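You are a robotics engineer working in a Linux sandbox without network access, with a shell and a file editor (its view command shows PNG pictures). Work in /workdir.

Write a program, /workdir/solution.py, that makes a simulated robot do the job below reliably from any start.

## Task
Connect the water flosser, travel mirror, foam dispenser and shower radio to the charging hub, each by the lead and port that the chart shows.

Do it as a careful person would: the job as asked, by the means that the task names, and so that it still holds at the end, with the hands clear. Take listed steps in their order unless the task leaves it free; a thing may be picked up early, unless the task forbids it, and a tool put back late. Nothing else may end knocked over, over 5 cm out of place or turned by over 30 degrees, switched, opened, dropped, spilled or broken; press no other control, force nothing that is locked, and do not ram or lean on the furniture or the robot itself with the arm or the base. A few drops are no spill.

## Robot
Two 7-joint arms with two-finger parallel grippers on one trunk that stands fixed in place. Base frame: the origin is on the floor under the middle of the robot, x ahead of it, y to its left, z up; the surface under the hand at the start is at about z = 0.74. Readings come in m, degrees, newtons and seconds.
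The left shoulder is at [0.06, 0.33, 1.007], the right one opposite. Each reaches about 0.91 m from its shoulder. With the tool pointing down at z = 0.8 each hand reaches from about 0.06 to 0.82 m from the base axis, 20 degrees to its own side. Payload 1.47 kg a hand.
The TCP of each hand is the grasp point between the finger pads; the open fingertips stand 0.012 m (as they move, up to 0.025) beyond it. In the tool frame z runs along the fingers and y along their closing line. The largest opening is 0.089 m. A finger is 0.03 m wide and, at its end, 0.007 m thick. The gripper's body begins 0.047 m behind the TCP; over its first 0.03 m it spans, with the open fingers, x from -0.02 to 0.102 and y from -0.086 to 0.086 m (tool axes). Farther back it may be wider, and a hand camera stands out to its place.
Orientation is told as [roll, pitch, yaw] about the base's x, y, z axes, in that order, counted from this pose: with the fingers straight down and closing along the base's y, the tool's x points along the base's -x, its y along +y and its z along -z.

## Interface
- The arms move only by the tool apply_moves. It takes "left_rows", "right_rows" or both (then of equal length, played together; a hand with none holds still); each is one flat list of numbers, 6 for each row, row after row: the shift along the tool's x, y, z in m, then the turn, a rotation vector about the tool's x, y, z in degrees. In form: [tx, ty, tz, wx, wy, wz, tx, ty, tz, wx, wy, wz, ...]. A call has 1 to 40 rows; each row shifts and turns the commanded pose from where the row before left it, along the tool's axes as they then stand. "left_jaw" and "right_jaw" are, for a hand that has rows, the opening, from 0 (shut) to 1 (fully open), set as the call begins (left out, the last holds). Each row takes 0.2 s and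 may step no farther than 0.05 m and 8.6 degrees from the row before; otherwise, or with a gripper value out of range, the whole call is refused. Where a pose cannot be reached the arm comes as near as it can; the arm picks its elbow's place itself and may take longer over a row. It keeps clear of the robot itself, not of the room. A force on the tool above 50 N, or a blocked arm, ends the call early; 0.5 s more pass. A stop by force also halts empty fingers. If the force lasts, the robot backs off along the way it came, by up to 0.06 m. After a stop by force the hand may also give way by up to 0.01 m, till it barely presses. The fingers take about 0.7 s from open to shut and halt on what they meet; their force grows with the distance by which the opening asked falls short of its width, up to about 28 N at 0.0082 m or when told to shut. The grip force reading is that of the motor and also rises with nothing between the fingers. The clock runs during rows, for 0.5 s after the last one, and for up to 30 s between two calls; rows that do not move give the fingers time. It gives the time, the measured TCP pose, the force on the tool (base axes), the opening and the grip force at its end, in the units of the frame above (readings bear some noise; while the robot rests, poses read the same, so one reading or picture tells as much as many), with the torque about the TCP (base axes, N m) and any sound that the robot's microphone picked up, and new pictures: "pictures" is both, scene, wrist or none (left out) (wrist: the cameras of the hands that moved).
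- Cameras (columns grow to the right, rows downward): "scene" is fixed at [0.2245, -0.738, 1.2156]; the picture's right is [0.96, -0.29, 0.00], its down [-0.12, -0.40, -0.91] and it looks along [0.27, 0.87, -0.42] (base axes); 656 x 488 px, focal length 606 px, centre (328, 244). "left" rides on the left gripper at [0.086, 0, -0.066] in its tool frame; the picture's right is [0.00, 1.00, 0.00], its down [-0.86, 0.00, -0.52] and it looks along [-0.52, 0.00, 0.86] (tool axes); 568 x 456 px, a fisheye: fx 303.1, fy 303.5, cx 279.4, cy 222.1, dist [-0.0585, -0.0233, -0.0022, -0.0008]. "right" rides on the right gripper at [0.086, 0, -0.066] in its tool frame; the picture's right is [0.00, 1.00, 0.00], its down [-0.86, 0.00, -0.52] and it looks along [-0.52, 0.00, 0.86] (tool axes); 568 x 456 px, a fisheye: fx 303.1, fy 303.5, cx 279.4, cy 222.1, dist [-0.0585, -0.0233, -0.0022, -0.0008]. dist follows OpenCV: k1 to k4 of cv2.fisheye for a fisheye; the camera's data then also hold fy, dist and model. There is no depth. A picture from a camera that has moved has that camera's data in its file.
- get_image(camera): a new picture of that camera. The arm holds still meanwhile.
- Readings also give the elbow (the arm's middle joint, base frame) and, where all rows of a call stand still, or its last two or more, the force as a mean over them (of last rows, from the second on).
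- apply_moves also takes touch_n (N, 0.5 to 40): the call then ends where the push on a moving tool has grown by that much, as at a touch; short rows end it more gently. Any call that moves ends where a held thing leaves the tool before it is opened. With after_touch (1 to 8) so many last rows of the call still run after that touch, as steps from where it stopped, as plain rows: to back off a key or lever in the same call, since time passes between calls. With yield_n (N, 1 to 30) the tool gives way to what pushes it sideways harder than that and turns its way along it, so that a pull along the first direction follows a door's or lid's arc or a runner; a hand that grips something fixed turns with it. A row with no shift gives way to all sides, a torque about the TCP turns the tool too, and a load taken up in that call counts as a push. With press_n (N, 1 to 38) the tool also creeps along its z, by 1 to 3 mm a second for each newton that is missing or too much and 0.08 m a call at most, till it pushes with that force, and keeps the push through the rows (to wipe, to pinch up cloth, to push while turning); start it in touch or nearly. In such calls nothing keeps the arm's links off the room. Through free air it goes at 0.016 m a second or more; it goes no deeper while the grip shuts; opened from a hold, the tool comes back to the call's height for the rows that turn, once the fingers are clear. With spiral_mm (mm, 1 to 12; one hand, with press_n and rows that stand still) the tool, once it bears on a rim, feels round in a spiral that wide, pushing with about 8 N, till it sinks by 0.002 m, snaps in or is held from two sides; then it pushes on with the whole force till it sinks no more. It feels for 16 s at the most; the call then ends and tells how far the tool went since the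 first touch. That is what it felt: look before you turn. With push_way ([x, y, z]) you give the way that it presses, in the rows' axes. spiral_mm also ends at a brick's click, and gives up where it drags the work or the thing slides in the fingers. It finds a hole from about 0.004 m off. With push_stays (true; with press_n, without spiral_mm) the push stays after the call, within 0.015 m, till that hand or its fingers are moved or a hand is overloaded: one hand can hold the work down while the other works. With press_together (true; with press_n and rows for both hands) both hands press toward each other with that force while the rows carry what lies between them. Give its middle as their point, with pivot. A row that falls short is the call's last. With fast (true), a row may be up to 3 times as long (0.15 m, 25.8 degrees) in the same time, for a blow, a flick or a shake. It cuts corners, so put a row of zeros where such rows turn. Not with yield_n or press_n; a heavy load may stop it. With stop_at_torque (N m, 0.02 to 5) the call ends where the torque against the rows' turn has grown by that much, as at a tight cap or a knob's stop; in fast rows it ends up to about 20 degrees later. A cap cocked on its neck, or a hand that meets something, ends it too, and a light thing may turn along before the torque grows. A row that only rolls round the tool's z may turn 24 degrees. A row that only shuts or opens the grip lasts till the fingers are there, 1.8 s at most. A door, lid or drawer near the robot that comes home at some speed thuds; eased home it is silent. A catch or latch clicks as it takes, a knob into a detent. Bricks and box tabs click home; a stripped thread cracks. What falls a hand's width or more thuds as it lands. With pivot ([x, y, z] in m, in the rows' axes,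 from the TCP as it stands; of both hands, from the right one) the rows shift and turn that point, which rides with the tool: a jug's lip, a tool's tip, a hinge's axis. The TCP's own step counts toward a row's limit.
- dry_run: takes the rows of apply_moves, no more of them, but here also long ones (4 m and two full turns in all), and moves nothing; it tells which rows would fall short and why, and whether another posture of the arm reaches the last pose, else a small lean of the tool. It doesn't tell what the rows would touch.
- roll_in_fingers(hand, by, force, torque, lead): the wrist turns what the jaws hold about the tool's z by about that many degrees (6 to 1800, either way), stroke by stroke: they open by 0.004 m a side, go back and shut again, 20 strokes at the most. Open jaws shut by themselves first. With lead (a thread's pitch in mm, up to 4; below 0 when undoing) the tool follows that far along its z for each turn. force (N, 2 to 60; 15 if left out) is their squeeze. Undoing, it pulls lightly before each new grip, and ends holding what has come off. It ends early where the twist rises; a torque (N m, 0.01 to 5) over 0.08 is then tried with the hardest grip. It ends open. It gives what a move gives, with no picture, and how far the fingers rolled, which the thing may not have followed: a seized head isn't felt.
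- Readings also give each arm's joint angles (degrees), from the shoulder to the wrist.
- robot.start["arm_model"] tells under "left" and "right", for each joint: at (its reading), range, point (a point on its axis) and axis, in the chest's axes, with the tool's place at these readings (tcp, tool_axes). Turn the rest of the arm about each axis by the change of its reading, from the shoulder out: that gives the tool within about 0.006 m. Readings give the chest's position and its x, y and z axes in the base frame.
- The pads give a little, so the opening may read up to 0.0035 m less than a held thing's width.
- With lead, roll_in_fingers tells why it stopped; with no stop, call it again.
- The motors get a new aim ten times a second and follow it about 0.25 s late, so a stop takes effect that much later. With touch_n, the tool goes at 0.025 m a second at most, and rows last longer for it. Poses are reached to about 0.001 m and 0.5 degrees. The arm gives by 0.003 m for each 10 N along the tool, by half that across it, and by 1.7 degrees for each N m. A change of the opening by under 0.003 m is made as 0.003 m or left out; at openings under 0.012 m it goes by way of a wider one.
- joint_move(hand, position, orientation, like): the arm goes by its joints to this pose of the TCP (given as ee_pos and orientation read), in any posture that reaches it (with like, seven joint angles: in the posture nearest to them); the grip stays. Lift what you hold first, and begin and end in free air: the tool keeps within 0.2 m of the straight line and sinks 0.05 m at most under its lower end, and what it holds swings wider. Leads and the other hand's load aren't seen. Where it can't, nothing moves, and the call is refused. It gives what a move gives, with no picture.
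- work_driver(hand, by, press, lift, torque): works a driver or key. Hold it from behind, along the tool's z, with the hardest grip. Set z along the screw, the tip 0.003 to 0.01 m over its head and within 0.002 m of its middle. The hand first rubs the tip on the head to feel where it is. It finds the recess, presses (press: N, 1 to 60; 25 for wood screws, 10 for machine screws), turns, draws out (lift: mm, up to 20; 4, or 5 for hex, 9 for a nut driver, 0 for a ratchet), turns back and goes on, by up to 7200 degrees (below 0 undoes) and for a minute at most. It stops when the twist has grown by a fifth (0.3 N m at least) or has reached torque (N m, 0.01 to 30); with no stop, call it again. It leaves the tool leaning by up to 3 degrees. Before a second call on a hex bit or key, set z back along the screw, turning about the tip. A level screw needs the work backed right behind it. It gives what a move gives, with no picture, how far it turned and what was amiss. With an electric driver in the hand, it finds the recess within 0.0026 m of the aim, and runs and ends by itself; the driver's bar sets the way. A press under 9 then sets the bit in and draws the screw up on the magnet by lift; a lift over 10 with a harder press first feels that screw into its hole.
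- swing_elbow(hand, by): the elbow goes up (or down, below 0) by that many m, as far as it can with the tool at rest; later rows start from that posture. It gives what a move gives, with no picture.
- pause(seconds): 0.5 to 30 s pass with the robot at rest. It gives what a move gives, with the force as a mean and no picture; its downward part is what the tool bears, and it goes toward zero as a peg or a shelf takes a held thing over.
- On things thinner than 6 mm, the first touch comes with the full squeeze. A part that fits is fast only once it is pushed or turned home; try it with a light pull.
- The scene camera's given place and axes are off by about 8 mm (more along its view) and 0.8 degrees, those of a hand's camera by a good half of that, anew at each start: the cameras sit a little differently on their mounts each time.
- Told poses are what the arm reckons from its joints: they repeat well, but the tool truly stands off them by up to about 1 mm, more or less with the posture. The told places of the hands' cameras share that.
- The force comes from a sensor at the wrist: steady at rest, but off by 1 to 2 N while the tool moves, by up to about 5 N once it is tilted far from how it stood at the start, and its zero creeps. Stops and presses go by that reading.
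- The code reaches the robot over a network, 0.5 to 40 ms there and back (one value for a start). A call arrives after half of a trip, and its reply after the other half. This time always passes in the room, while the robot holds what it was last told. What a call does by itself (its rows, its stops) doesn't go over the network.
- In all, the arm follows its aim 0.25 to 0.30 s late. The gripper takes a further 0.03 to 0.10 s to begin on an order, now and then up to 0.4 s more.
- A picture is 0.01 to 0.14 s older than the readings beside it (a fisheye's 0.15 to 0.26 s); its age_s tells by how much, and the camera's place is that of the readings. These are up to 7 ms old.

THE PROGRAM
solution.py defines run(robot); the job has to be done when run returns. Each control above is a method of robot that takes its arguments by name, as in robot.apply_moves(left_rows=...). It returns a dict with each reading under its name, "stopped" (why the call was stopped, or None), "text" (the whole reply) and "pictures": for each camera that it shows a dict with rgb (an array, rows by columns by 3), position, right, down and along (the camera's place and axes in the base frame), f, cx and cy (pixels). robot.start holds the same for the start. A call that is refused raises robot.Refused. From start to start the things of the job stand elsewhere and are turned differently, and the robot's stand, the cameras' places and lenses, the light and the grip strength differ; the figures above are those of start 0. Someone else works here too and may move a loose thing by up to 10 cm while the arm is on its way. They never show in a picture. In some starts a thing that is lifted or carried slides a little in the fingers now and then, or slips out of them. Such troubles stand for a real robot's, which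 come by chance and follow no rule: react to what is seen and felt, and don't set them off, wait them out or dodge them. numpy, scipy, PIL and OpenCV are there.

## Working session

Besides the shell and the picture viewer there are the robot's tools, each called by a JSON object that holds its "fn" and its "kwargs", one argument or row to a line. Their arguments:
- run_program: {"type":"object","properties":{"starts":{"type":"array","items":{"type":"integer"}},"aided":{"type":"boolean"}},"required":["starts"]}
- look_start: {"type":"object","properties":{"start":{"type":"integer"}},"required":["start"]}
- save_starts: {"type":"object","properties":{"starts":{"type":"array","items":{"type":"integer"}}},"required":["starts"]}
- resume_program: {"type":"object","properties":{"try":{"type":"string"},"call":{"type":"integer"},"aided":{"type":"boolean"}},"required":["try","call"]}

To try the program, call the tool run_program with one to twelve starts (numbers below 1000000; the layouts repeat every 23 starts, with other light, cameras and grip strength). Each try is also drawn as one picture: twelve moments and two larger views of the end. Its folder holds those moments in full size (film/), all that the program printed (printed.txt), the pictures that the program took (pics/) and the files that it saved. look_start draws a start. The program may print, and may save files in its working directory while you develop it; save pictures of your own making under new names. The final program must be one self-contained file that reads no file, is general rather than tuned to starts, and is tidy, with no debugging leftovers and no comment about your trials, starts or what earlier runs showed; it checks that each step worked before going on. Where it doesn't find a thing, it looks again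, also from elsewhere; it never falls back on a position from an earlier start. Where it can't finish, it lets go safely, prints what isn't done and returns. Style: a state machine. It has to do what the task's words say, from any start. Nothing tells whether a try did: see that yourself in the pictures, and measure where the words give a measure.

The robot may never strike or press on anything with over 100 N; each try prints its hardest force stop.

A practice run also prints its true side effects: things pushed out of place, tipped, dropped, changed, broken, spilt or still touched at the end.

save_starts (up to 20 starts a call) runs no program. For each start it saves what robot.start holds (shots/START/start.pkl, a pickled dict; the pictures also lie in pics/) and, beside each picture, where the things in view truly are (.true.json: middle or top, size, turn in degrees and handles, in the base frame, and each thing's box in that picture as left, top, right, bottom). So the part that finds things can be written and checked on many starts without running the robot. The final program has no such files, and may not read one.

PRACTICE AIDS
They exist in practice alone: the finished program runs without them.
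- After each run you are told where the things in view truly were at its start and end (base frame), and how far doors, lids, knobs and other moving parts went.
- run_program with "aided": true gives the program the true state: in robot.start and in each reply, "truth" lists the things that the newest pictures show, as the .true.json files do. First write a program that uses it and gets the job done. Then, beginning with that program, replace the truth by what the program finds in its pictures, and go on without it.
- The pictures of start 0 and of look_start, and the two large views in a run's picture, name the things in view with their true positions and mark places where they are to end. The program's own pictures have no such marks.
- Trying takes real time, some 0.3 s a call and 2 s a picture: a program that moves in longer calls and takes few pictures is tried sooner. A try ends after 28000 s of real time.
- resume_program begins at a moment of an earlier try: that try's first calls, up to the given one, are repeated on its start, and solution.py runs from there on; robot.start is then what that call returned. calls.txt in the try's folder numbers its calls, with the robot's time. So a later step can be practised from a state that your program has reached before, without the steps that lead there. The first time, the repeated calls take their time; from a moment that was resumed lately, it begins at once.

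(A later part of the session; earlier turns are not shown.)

```bash
cd /workdir && sed -n 900,1402p solution.py
```

```text
    def arm_for(self, point):
        return max(self.arms, key=lambda arm: arm.side * point[1])

    def travel(self, arm, tcp, tool, opening):
        """Takes the empty hand to a pose, over the leads and in front of the things."""
        start = at_height(arm.tcp, max(arm.tcp[2], TRAVEL_HEIGHT))
        if start[2] > arm.tcp[2] + 0.002:
            arm.move((start, arm.tool))
        lane = [np.array([min(x, self.lane()), y, max(z, TRAVEL_HEIGHT)]) for x, y, z in (start, tcp)]
        arm.move((lane[0], arm.tool), (lane[1], tool), (tcp, tool), opening=opening)

    def viewpoint(self, face, offset=0.0):
        return face.socket(offset) - 0.05 * X + 0.075 * Z, leaning(0.0)

    def look_over_table(self, back, aside):
        """A scene from each hand's camera, from above the leads."""
        scenes = []
        for arm in self.arms:
            arm.park()
        for arm in self.arms:
            tcp = np.array([self.faces[HUB].middle[0] - back, arm.side * aside, TABLE + 0.20])
            arm.move((tcp, attitude()), opening=FULL_OPENING)
            scenes.append(Scene(arm.look()))
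        return scenes

    # ---- the hub and the devices

    def measure(self, arm, name, offset=0.0):
        """Looks at a face from close by; where it is not there, it is forgotten."""
        face = self.faces[name]
        plugs = [each for each in self.connections if each.owner == name and each.home]
        turns = np.arange(-6.0, 6.1, 2.0) if name == HUB and not plugs else (0.0,)
        for change in (0 * X, 0.025 * (Y + Z) - 0.02 * X, 0.025 * (Z - Y) - 0.02 * X):
            tcp, tool = self.viewpoint(face, offset)
            self.travel(arm, tcp + change, tool, 0.053)
            finder = FaceFinder(Scene(arm.look()), name == HUB)
            seen = finder.near(face, 45, turns)
            as_expected = np.all(np.abs(seen.middle - face.middle) < [0.009, 0.005, 1.0])
            if seen.score > (0.45 if as_expected else FACE_SCORE) and finder.owner(seen) == name:
                return seen, finder.view
        for connection in plugs:
            seen = self.face_behind(arm, connection)
            if seen:
                return seen, finder.view
        del self.faces[name]
        self.seated.discard(name)
        self.surveys = 0
        raise Setback(f"the {name} is not where it was")

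    def face_behind(self, arm, connection):
        """The face that a plug would be home in, if it stands at a socket's height; else None."""
        expected, scenes = self.plugged(connection), []
        for side in (arm.side, -arm.side):
            self.travel(arm, expected.middle - 0.04 * X + 0.045 * side * Y + 0.11 * Z, leaning(0.0), FULL_OPENING)
            scenes.append(Scene(arm.look()))
        other = self.other_end(connection)
        if other.home and other.owner in self.faces:
            blank_out(scenes, other.colour, self.plugged(other), margin=25)
        plug = raised_plug(scenes, connection.colour, expected)
        return plug and Face(plug.shifted(BODY_LENGTH / 2 + 0.001, -connection.offset).middle, plug.yaw)

    def measure_seated(self, arm, name, offset=0.0):
        """Measures a face whose x is known by touch; one that has left the rail is to be seated anew."""
        seen, view = self.measure(arm, name, offset)
        face = self.faces[name]
        spot = seen.socket(offset)
        if abs(spot[0] - face.socket(offset)[0]) > 0.009 or (name == HUB and abs(seen.yaw - face.yaw) > 3.0):
            self.faces[name] = seen
            self.seated.discard(name)
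            raise Setback(f"the {name} does not stand against the rail")
        spot = view.place + (spot - view.place) * (face.socket(offset)[0] - view.place[0]) / (spot[0] - view.place[0])
        face.middle[1] += spot[1] - face.socket(offset)[1]

    def unseated(self):
        """The things that still have to take a plug, and are not known to stand against the rail."""
        return [each.owner for each in self.connections
                if not each.home and each.owner in self.faces and each.owner not in self.seated]

    # ---- the leads, and which plug comes next

    def ends(self, colour):
        """The two connections of a lead, the hub's first."""
        return [each for each in self.connections if each.colour == colour]

    def other_end(self, connection):
        return next(each for each in self.ends(connection.colour) if each is not connection)

    def plugged(self, connection):
        """The plug as it stands when it is home."""
        face = self.faces[connection.owner]
        return Plug(connection.kind, face.socket(connection.offset), face.yaw).shifted(-BODY_LENGTH / 2 - 0.001)

    def looks_unchanged(self, connection):
        """Whether the pictures show a plug in its socket, as they did when it had just gone in."""
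        expected = self.plugged(connection)
        nearest = min(self.scenes, key=lambda scene: np.linalg.norm(scene.view.place - expected.middle))
        fitter = PlugFitter(nearest, connection.colour, expected.middle)
        plug = fitter.fit(lambda change: expected.shifted(*0.001 * change), 2)
        offset = (plug.middle - expected.middle)[:2]
        if connection.first_seen is None:
            connection.first_seen = offset
        unmoved = np.all(np.abs(offset - connection.first_seen) < [0.003, 0.005])
        return plug.score > 0.45 and np.linalg.norm(offset) < 0.009 and unmoved

    def find_loose(self, scenes):
        """Notes where the scenes show the plugs that are not in a socket."""
        for colour in LEAD_COLOURS:
            waiting = [each for each in self.ends(colour) if not each.home]
            kinds, last_x = [each.kind for each in waiting], self.faces[HUB].middle[0] - 0.006
            seen = sorted(((np.linalg.norm(plug.middle - scene.view.place) - 0.5 * plug.score, plug)
                           for scene in scenes if kinds for plug in loose_plugs(scene, colour, kinds, last_x)),
                          key=lambda each: each[0])
            for connection in self.ends(colour):
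                connection.loose = next((plug for _, plug in seen if plug.kind == connection.kind), None)

    def foreign(self, colour):
        """The cells that the leads of other colours take."""
        return np.any([cells for name, cells in self.maps.items() if name != colour], axis=0)

    def covered(self, connection):
        """Whether a cable lies on a loose plug, which would take it along when lifted."""
        plug, half = connection.loose, BODY_WIDTH[connection.kind] / 2
        span = (-BODY_LENGTH / 2, BODY_LENGTH / 2 + TIP_LENGTH[plug.kind] + 0.004)
        return taken_round(self.foreign(None), plug.middle, plug.yaw, span, (0.0, half + 0.002)) > FEW_CELLS

    def future(self, colour, other):
        """The cells in which a plug of the lead `other` would be trapped once the lead `colour` is connected."""
        if any(each.owner not in self.faces for each in self.ends(colour) + self.ends(other)):
            return np.zeros(MAP_SHAPE, bool)
        ends, other_ends = ([self.plugged(each).middle for each in self.ends(name)] for name in (colour, other))
        apart = (ends[1] - ends[0]) @ (other_ends[1] - other_ends[0]) < 0
        return loop_map(*ends, filled=apart)

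    def out_of_line(self, connection, places):
        """By how much a plug at these places would lie too far toward its lead's other end, or too far from it."""
        other = self.other_end(connection)
        if other.owner not in self.faces:
            return np.zeros(np.shape(places)[:-1])
        socket = self.plugged(other).middle
        way = np.sign(self.plugged(connection).middle[1] - socket[1])
        now = socket if other.loose is None else other.loose.middle
        limit = way * now[1] if connection.owner == HUB else max(way * now[1], way * socket[1])
        too_near, too_far = limit + 0.05 - way * places[..., 1], np.linalg.norm(places - now, axis=-1) - 0.3
        return np.maximum(too_near, 0) + np.maximum(too_far, 0)

    def in_the_way_of(self, connection):
        """The loose plugs that this connection's lead would come to lie on."""
        found = []
        for other in self.connections:
            if other is connection or other.loose is None or other.owner not in self.faces or other.moves >= MOST_MOVES:
                continue
            if other.colour == connection.colour:
                port, socket = (self.plugged(each).middle[1] for each in (connection, other))
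                trapped = connection.owner == HUB and (other.loose.middle[1] - port) * np.sign(socket - port) < 0.042
            else:
                trapped = taken_round(self.future(connection.colour, other.colour), other.loose.middle, other.loose.yaw,
                                      (-0.026, 0.030), (0.0, 0.024)) > FEW_CELLS
            if trapped:
                found.append(other)
        return found

    def rank(self, connection):
        """Sorts plugs: those that lie clear first, and of these the ones whose lead will trap the fewest others."""
        plug, ends = connection.loose, self.ends(connection.colour)
        crowded = taken_round(self.foreign(connection.colour), plug.middle, plug.yaw, (-0.024, 0.028), (0.0, 0.02))
        early = connection is not ends[0] and not ends[0].home
        span = np.ptp([self.plugged(each).middle[1] for each in ends if each.owner in self.faces])
        return (connection.tries // 4, early, crowded > 4 * FEW_CELLS, not any(each.home for each in ends),
                len(self.in_the_way_of(connection)), span)

    # ---- handling a plug

    def yaws_for(self, plug):
        """Headings for the hand: the plug's own, then straighter ones; none swings the gripper into a thing."""
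        room = self.faces[HUB].middle[0] + 0.015 - plug.shifted(-GOOD_HOLDS[0]).middle[0]
        own = wrapped(plug.yaw) if abs(wrapped(plug.yaw)) < 120 else wrapped(plug.yaw + 180)
        yaws = [*np.arange(own, 0.0, -8.0 * np.sign(own) or 1.0), 0.0]
        return [yaw for yaw in yaws if 0.086 * abs(ahead(yaw)[1]) + 0.012 < room or yaw == 0]

    def choose_arm(self, to_socket):
        """Picks the arm that can take the plug most squarely and, if any can, also bring it to its socket."""
        face, plug = self.faces[self.connection.owner], self.connection.loose
        grasp = at_height(plug.shifted(-GOOD_HOLDS[0]).middle, TABLE + GRASP_HEIGHT)
        socket = face.socket(self.connection.offset) + 0.024 * Z - 0.005 * X
        self.wish = plug.middle
        for self.bound_for_socket in (to_socket, False):
            options = []
            for arm, yaw in product(self.arms, self.yaws_for(plug)):
                poses = [(grasp + 0.06 * Z, leaning(yaw)), (grasp, leaning(yaw)), (grasp + 0.05 * Z, leaning(yaw))]
                if self.bound_for_socket:
                    poses = [self.viewpoint(face, self.connection.offset), *poses, (socket, leaning(face.yaw))]
                if all(arm is not option[1] for option in options) and arm.reaches(*poses):
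                    awkward = max(abs(wrapped(yaw - plug.yaw)) - 8, 0) / 40 - arm.side * (grasp[1] + socket[1])
                    options.append((awkward, arm, yaw))
            if options:
                _, self.arm, self.grasp_yaw = min(options, key=lambda option: option[0])
                next(arm for arm in self.arms if arm is not self.arm).park()
                return
            self.wish = plug.middle + np.clip(socket[1] - plug.middle[1], -0.12, 0.12) * Y
        raise Setback(f"the plug of the {self.connection.label} is out of reach")

    def best_hold(self, yaw, opening):
        """How far behind the plug's middle the fingers can come down clear of cables, and the place for that."""
        plug, colour = self.connection.loose, self.connection.colour
        holds = GOOD_HOLDS + DRAGGING_HOLDS
        places = [plug.middle - hold * ahead(yaw if hold in GOOD_HOLDS else plug.yaw) for hold in holds]
        met = taken_round(self.foreign(colour), places, yaw, FINGER_SPAN, (0.0, opening / 2 + 0.008))
        met += taken_round(self.maps[colour], places, yaw, FINGER_SPAN, (opening / 2 - 0.003, opening / 2 + 0.008))
        met += [1000 * (place[0] > self.faces[HUB].middle[0] - FINGERS_AHEAD - 0.008) for place in places]
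        met += [100 * sum(abs(hold - missed) < 0.012 for missed in self.connection.missed_holds) for hold in holds]
        choice = int(np.argmin(np.maximum(met, 2 * FEW_CELLS)))
        return holds[choice], at_height(places[choice], TABLE + GRASP_HEIGHT)

    def holds_well(self):
        """Whether the fingers hold the plug's body alone, and at the right place."""
        arm, kind = self.arm, self.connection.kind
        if abs(arm.opening - BODY_WIDTH[kind]) > 0.0018:
            return False
        height = TABLE + BODY_HEIGHT[kind] / 2 + arm.tcp[2] - self.grasp_z
        expected = Plug(kind, at_height(arm.tcp, height), arm.yaw).shifted(self.hold - 0.002)
        seen = PlugFitter(Scene(arm.look()), self.connection.colour, expected.middle).along(expected)
        return seen.score > 0.4 and np.linalg.norm(seen.middle - expected.middle) < 0.0055

    def free_spot(self, yaw):
        """A place for the TCP, in reach, at which the plug lies clear of the leads, as they are and will be."""
        arm, connection = self.arm, self.connection
        steps = np.arange(-0.12, 0.121, 0.008)
        spots = at_height(self.wish, TABLE) + box(steps, steps, [0.0])
        distance = self.faces[HUB].middle[0] - spots[:, 0]
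        spots = spots[(distance > 0.065) & (distance < 0.22)]
        tcps = spots - self.hold * ahead(yaw)
        now = self.foreign(connection.colour)
        later = np.any([now] + [self.future(colour, connection.colour) for colour in LEAD_COLOURS
                                if colour != connection.colour and not all(each.home for each in self.ends(colour))], 0)
        costs = np.linalg.norm(spots - self.wish, axis=1) + 3 * self.out_of_line(connection, spots)
        for cells in (now, later):
            costs += 0.0015 * np.minimum(taken_round(cells, spots, yaw, (-0.034, 0.040), (0.0, 0.028)), 80)
        if not self.may_lift:
            way = arm.tcp + np.linspace(0.0, 1.0, 11)[:, None, None] * (tcps - arm.tcp)
            met = taken_round(now, way, arm.yaw, FINGER_SPAN, (0.0, 0.016))
            sweeping = np.maximum.accumulate(np.clip((met - met[0]) / 20, 0, 1)).mean(0)
            costs += 6 * sweeping * np.linalg.norm((tcps - arm.tcp)[:, :2], axis=1)
        for index in np.argsort(costs)[:40]:
            if arm.reaches((at_height(tcps[index], self.grasp_z), leaning(yaw))):
                return tcps[index]
        return arm.tcp

    def let_go(self):
        self.holding = False
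        for connection in self.connections:
            connection.checked = False
        self.arm.rest(BODY_WIDTH[self.connection.kind] + 0.009, rows=2)
        self.arm.shift(0.03 * Z, step=0.015)

    def after_push(self, outcome):
        """Lets go of a plug that has clicked home; any other is drawn back, to be laid down and taken anew."""
        connection = self.connection
        if outcome is not Push.CLICKED:
            self.arm.shift(-0.025 * ahead(self.faces[connection.owner].yaw), step=0.003)
            raise Setback(f"the plug of the {connection.label} did not go home")
        connection.home, connection.first_seen = True, None
        self.let_go()
        return State.PLAN

    # ---- the states

    def plan(self):
        """Picks the first of the steps that is still needed."""
        if any(arm.mount is None for arm in self.arms):
            return State.PREPARE
        if len(self.faces) <= len(DEVICE_COLOURS) and self.surveys < 3:
            return State.SURVEY
        if HUB not in self.faces:
            return State.FINISH
        if not self.connections:
            return State.READ_CHART
        return State.SEAT if self.unseated() else State.TAKE_STOCK

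    def prepare(self):
        """Brings the arms into their working posture and calibrates their cameras."""
        for arm in sorted(self.arms, key=lambda each: abs(each.tcp[1]), reverse=self.setbacks % 2 == 0):
            arm.park()
        for arm in self.arms:
            if arm.mount is None:
                arm.calibrate()
        return State.PLAN

    def survey(self):
        """Looks along the row for the things that are missing, from other places each time."""
        places = ((0.28, 0.05), (0.40, 0.16), (0.34, 0.22, 0.10))[self.surveys]
        distance = (0.10, 0.07, 0.16)[self.surveys]
        self.surveys += 1
        known = set(self.faces)
        for arm in self.arms:
            self.take(arm)
            for y in places:
                x = min(self.lane() - distance, 0.55)
                self.travel(arm, np.array([x, arm.side * y, TABLE + 0.205]), attitude(pitch=-35.0), FULL_OPENING)
                for name, face in faces_in(Scene(arm.look())).items():
                    to_beat = self.faces[name].score if name in self.faces else FACE_SCORE
                    if name not in known and face.score > to_beat:
                        self.faces[name] = face
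        return State.PLAN

    def read_chart(self):
        """Reads from the chart behind the hub which lead joins which port and device."""
        hub = self.faces[HUB]
        arm = self.take(self.arm_for(hub.middle))
        for back, aside, z, pitch in ((0.12, 0.0, 1.0, -58.0), (0.14, 0.05, 1.08, -45.0), (0.14, -0.05, 1.08, -45.0)):
            self.travel(arm, at_height(hub.middle - back * X + aside * Y, z), attitude(pitch=pitch), FULL_OPENING)
            lines = chart_lines(arm.look(), hub)
            if lines:
                break
        else:
            raise Setback("the chart could not be read")
        for port, colour, device in lines:
            print(f"Chart: port {port}, {colour} lead, {device}")
            self.connections += [Connection(colour, "flat", HUB, PORT_OFFSETS[port], f"{colour} lead to port {port}"),
                                 Connection(colour, "round", device, 0.0, f"{colour} lead to the {device}")]
        return State.PLAN

    def seat(self):
        """Pushes a thing back against the rail with two fingers, which also feel where its face is."""
        name = min(self.unseated(), key=[HUB, *DEVICE_COLOURS].index)
        arm = self.take(self.arm_for(self.faces[name].middle))
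        face = self.faces[name] = self.measure(arm, name)[0]
        gap = (0.022, 0.012, 0.040)[self.setbacks % 3]
        start = face.middle - (FINGERS_AHEAD + gap) * X + (0.022 if name == HUB else 0.017) * Z
        arm.move((start + 0.04 * Z, leaning(0.0)), opening=0.062 if name == HUB else 0.049)
        arm.move((start, leaning(0.0)), step=0.005, touch_n=5)
        for _ in range(8):
            before = arm.tcp[0]
            if not arm.feel(0.15 * X, 15, 0.002):
                raise Setback(f"the {name} met no rail")
            if arm.tcp[0] < before + 0.0007:
                break
        face.middle[0] = arm.tcp[0] + FINGERS_AHEAD
        face.yaw = face.yaw if self.rail_yaw is None else self.rail_yaw
        arm.shift(-0.02 * X)
        seen = self.measure(arm, name)[0]
        if abs(seen.middle[0] - face.middle[0]) > 0.009:
            raise Setback(f"the {name} is not where the fingers felt it")
        if self.rail_yaw is None:
            self.rail_yaw = face.yaw = seen.yaw
        face.middle[1] = seen.middle[1]
        self.seated.add(name)
        return State.PLAN

    def take_stock(self):
        """Checks the plugs that are in, and picks the next one to plug in or to move out of the way."""
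        self.scenes = self.look_over_table(0.12, 0.22)
        possible = [each for each in self.connections if each.owner in self.faces]
        for self.connection in possible:
            if self.connection.home and not self.connection.checked and not self.looks_unchanged(self.connection):
                return State.RECHECK
        waiting = [each for each in possible if not each.home and each.tries < MOST_TRIES]
        if not waiting:
            return State.FINISH
        self.find_loose(self.scenes)
        for back, aside in ((0.22, 0.20), (0.12, 0.40), (0.22, 0.38)):
            if not any(each.loose for each in waiting):
                self.scenes += self.look_over_table(back, aside)
                self.find_loose(self.scenes[-2:])
        if not any(each.loose for each in waiting):
            for connection in waiting:
                connection.tries += 4
            raise Setback("no plug that is still needed is in sight")
        self.maps = lead_maps(self.scenes[-2:])
        self.connection = min((each for each in waiting if each.loose), key=self.rank)
        in_the_way = self.in_the_way_of(self.connection)
        if in_the_way:
            self.connection = min(in_the_way, key=lambda each: each.moves)
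            self.connection.moves += 1
        else:
            self.connection.tries += 1
        self.choose_arm(to_socket=not in_the_way)
        return State.AIM if self.bound_for_socket else State.GRASP

    def recheck(self):
        """Looks closely at a plug that may have come out of its socket, or moved along with it."""
        connection, known = self.connection, self.faces[self.connection.owner]
        connection.checked, connection.first_seen = True, None
        seen = self.face_behind(self.take(self.arm_for(known.socket(connection.offset))), connection)
        if seen is None:
            connection.home = False
        elif np.linalg.norm(seen.socket(connection.offset) - known.socket(connection.offset)) > 0.008:
            self.faces[connection.owner] = seen
            self.seated.discard(connection.owner)
        return State.PLAN

    def aim(self):
        """Measures the socket's place with the hand that is to plug in, while it is still empty."""
        self.measure_seated(self.arm, self.connection.owner, self.connection.offset)
        return State.GRASP

    def grasp(self):
        """Takes the plug by its body; where a cable is in the way, by any part that it can be dragged by."""
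        arm, connection, before = self.arm, self.connection, self.connection.loose
        above = at_height(before.shifted(-GOOD_HOLDS[0]).middle, TRAVEL_HEIGHT)
        self.travel(arm, above, leaning(self.grasp_yaw), BODY_WIDTH[before.kind] + FINGER_ROOM)
        scenes = [Scene(arm.look()), *self.scenes[-2:]]
        plug = PlugFitter(scenes[0], connection.colour, before.middle).on_table(before.middle, [connection.kind])
        if plug.score < 0.5 or np.linalg.norm(plug.middle - before.middle) > 0.015:
            raise Setback(f"the plug of the {connection.label} is not where it was")
        connection.loose = plug
        blank_out(scenes, connection.colour, plug)
        self.maps = lead_maps(scenes)
        skew = wrapped(self.grasp_yaw - plug.yaw)
        yaw = plug.yaw if abs(skew) < 4 else self.grasp_yaw
        opening = BODY_WIDTH[plug.kind] + FINGER_ROOM + 0.025 * abs(ahead(yaw - plug.yaw)[1])
        self.hold, place = self.best_hold(yaw, opening)

        arm.move((place + 0.035 * Z, leaning(yaw)), opening=opening)
        arm.settle(place + 0.035 * Z, leaning(yaw))
        if not arm.feel(-0.029 * Z, 3, 0.004) and not arm.feel(-0.013 * Z, 3, 0.001):
            raise Setback("the fingers did not feel the table")
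        arm.shift(0.0008 * Z)
        arm.rest(0.0, rows=3)
        self.grasp_z = arm.tcp[2]
        if arm.opening < 0.002:
            connection.missed_holds += (self.hold,)
            self.let_go()
            raise Setback(f"the fingers missed the {connection.label}")
        self.holding, self.may_lift, connection.missed_holds = True, False, ()
        arm.shift(DRAG_HEIGHT * Z)
        clear = self.hold in GOOD_HOLDS and self.grasp_z < place[2] + 0.003 and not self.covered(connection)
        self.may_lift = clear and abs(skew) < 90 and self.holds_well()
        return State.CARRY if self.may_lift and self.bound_for_socket else State.LAY_DOWN

    def carry(self):
        """Brings the plug over the other leads to just in front of its socket, and checks the hold again."""
        arm, connection = self.arm, self.connection
        plugged = self.plugged(connection)
        level = self.grasp_z + SOCKET_HEIGHT - BODY_HEIGHT[connection.kind] / 2
        front = at_height(plugged.shifted(-GOOD_HOLDS[-1] - TIP_LENGTH[connection.kind] - 0.004).middle, level)
        tool = leaning(plugged.yaw)
        before = at_height(front - 0.015 * ahead(plugged.yaw), self.grasp_z + CARRY_HEIGHT)
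        arm.move((at_height(arm.tcp, before[2]), arm.tool), (before, tool), (front, tool), step=0.005, touch_n=SNAG)
        arm.settle(front, tool)
        self.wish = plugged.middle - 0.07 * X
        if not self.holds_well():
            raise Setback(f"the plug of the {connection.label} has shifted in the fingers")
        return State.INSERT

    def insert(self):
        """Pushes the plug in till it clicks; where its tip meets the rim, the places round that are tried."""
        arm, yaw = self.arm, self.faces[self.connection.owner].yaw
        outcome, front, arm.heard_click = Push.ON_RIM, arm.tcp, False
        for probe in PROBES:
            if probe.any():
                arm.shift(-0.006 * ahead(yaw), step=0.003)
                arm.settle(front + frame(yaw) @ [0.0, *probe], leaning(yaw))
            outcome = arm.press(yaw, rim_within=0.016)
            if outcome is not Push.ON_RIM:
                break
        return State.REGRIP if outcome is Push.STUCK else self.after_push(outcome)

    def regrip(self):
        """Takes a new hold, farther back, of a plug that has stuck part way in, and pushes on."""
        arm, width, plugged = self.arm, BODY_WIDTH[self.connection.kind], self.plugged(self.connection)
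        for _ in range(3):
            arm.rest(width + 0.009, rows=2)
            arm.settle(plugged.shifted(-0.018).middle + 0.0225 * Z, leaning(plugged.yaw))
            arm.rest(0.0, rows=3)
            outcome = arm.press(plugged.yaw, rim_within=-np.inf) if arm.opening > width - 0.003 else Push.MET_NOTHING
            if outcome is not Push.STUCK:
                break
        return self.after_push(outcome)

    def lay_down(self):
        """Puts the plug down at a free place, turned toward the sockets; from under a cable it is drawn out low."""
        arm = self.arm
        try:
            if arm.opening > 0.002:
                yaw = float(np.clip(arm.yaw, -10.0, 10.0))
                spot = self.free_spot(yaw)
                height = max(arm.tcp[2], self.grasp_z + (CARRY_HEIGHT if self.may_lift else DRAG_HEIGHT))
                arm.move((at_height(arm.tcp, height), arm.tool), (at_height(spot, height), leaning(yaw)),
                         step=0.005, touch_n=SNAG)
        except (Setback, self.robot.Refused) as setback:
            print(f"Setback: {setback}")
        for _ in range(3):
            if arm.opening < 0.002 or not arm.feel((self.grasp_z - arm.tcp[2]) * Z, 4, 0.004):
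                break
        self.let_go()
        return State.PLAN

    def finish(self):
        """Tells what is done and what is not, and takes both hands clear."""
        undone = [connection.label for connection in self.connections if not connection.home]
        if not self.connections:
            print("Not done: nothing is connected, as the hub or the chart was not made out.")
        elif undone:
            print("Not done: " + "; ".join(undone) + ".")
        else:
            print("Done: all four leads are plugged in at both ends.")
        for arm in self.arms:
            arm.park()
        return State.END


def run(robot):
    Job(robot).run()
```

View /workdir/runs/022_start115/film.png

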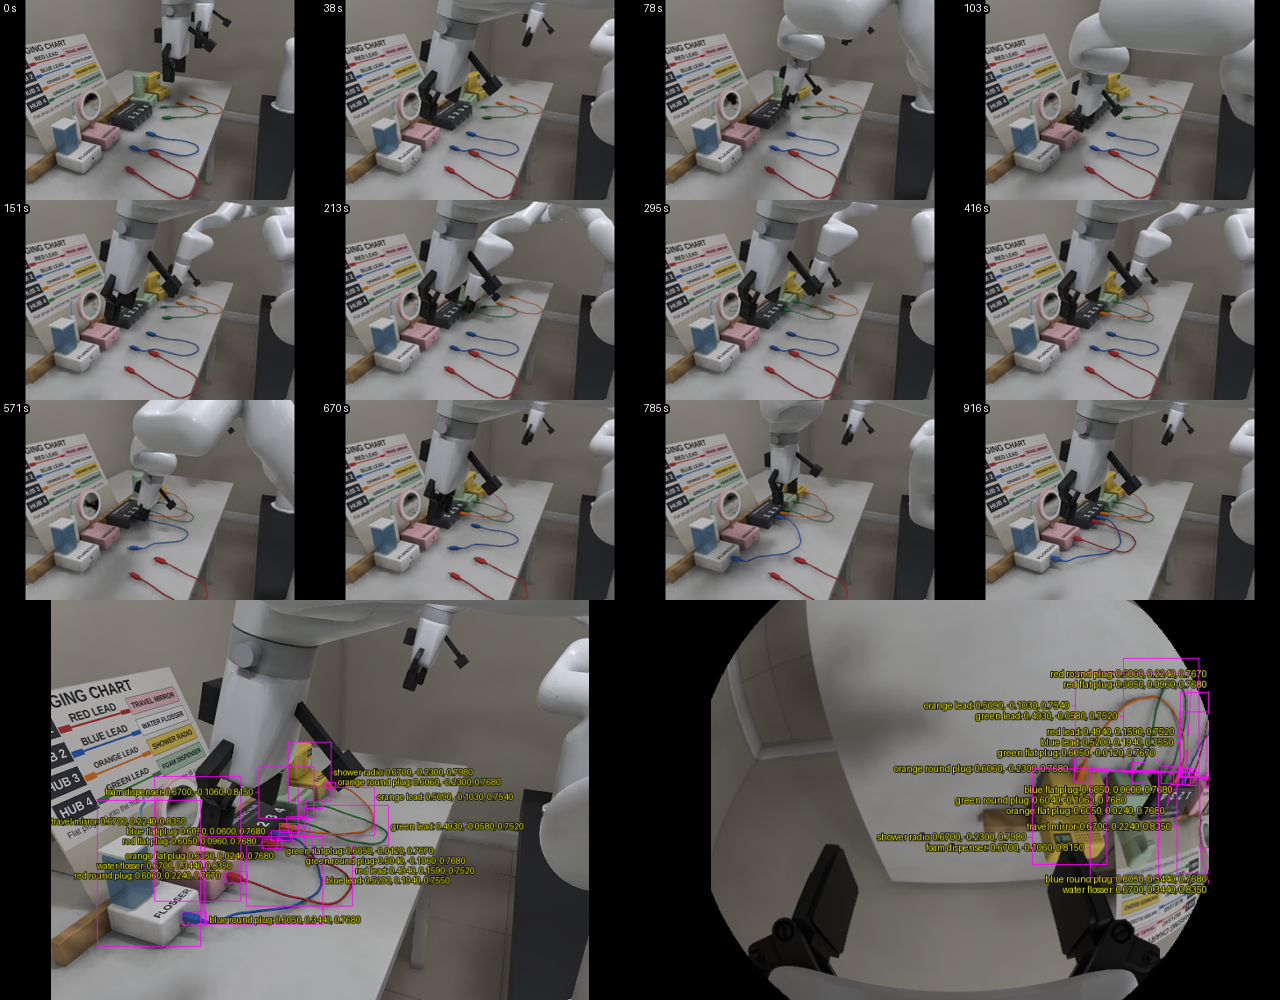

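```bash
cd /workdir && wc -l runs/022_start115/calls.txt && awk '{ if ($0 ~ /./) print }' runs/022_start115/calls.txt | sed -n 1,3p | cut -c1-250; grep -n -E " (5[0-9][0-9]|6[0-6][0-9])\.[0-9]" runs/022_start115/calls.txt | cut -c1-170 | head -150; ls runs/022_start115/pics | grep png | wc -l
```

```text
685 runs/022_start115/calls.txt
1 2.6 s joint_move
2 4.7 s joint_move
3 8.1 s joint_move
376:376 502.6 s apply_moves
377:377 503.8 s apply_moves
378:378 504.9 s apply_moves
379:379 506.5 s apply_moves
380:380 507.7 s joint_move
381:381 509.6 s apply_moves
382:382 510.9 s apply_moves
383:383 510.9 s get_image
384:384 512.7 s apply_moves
385:385 514.1 s apply_moves
386:386 514.1 s get_image
387:387 514.6 s dry_run
388:388 514.7 s dry_run
389:389 514.7 s dry_run
390:390 514.7 s dry_run
391:391 516.5 s joint_move
392:392 519.0 s apply_moves
393:393 520.3 s apply_moves
394:394 520.3 s get_image
395:395 521.9 s apply_moves
396:396 523.3 s apply_moves
397:397 523.3 s get_image
398:398 524.4 s apply_moves
399:399 525.7 s apply_moves
400:400 527.9 s apply_moves
401:401 530.5 s apply_moves
402:402 531.3 s apply_moves
403:403 532.7 s apply_moves
404:404 533.4 s apply_moves
405:405 534.8 s apply_moves
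406:406 534.8 s get_image
407:407 542.0 s apply_moves
408:408 543.4 s apply_moves
409:409 544.7 s apply_moves
410:410 544.7 s get_image
411:411 546.1 s apply_moves
412:412 547.5 s apply_moves
413:413 548.9 s apply_moves
414:414 550.2 s apply_moves
415:415 551.6 s apply_moves
416:416 552.9 s apply_moves
417:417 554.9 s apply_moves
418:418 555.8 s apply_moves
419:419 557.4 s apply_moves
420:420 558.7 s apply_moves
421:421 560.1 s apply_moves
422:422 561.5 s apply_moves
423:423 562.8 s apply_moves
424:424 564.2 s apply_moves
425:425 566.1 s apply_moves
426:426 567.1 s apply_moves
427:427 568.6 s apply_moves
428:428 570.0 s apply_moves
429:429 571.4 s apply_moves
430:430 572.7 s apply_moves
431:431 574.1 s apply_moves
432:432 575.4 s apply_moves
433:433 576.8 s apply_moves
434:434 578.7 s apply_moves
435:435 579.7 s apply_moves
436:436 581.2 s apply_moves
437:437 582.6 s apply_moves
438:438 584.0 s apply_moves
439:439 585.3 s apply_moves
440:440 586.7 s apply_moves
441:441 588.0 s apply_moves
442:442 589.4 s apply_moves
443:443 591.4 s apply_moves
444:444 592.3 s apply_moves
445:445 593.9 s apply_moves
446:446 595.2 s apply_moves
447:447 596.6 s apply_moves
448:448 597.9 s apply_moves
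449:449 599.3 s apply_moves
450:450 600.6 s apply_moves
451:451 602.0 s apply_moves
452:452 604.0 s apply_moves
453:453 604.9 s apply_moves
454:454 606.7 s apply_moves
455:455 608.0 s apply_moves
456:456 609.4 s apply_moves
457:457 610.7 s apply_moves
458:458 612.1 s apply_moves
459:459 613.5 s apply_moves
460:460 614.8 s apply_moves
461:461 616.8 s apply_moves
462:462 617.7 s apply_moves
463:463 619.5 s apply_moves
464:464 620.8 s apply_moves
465:465 622.2 s apply_moves
466:466 623.5 s apply_moves
467:467 624.9 s apply_moves
468:468 626.3 s apply_moves
469:469 627.6 s apply_moves
470:470 629.6 s apply_moves
471:471 630.5 s apply_moves
472:472 632.3 s apply_moves
473:473 633.6 s apply_moves
474:474 635.0 s apply_moves
475:475 636.4 s apply_moves
476:476 637.7 s apply_moves
477:477 639.1 s apply_moves
478:478 640.4 s apply_moves
479:479 642.4 s apply_moves
480:480 643.3 s apply_moves
481:481 645.1 s apply_moves
482:482 646.4 s apply_moves
483:483 647.8 s apply_moves
484:484 649.1 s apply_moves
485:485 650.5 s apply_moves
486:486 651.9 s apply_moves
487:487 653.2 s apply_moves
488:488 655.2 s apply_moves
489:489 657.5 s apply_moves
490:490 657.6 s dry_run
491:491 661.1 s apply_moves
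492:492 664.3 s apply_moves
493:493 665.4 s apply_moves
494:494 666.6 s apply_moves
495:495 668.1 s apply_moves
89
```

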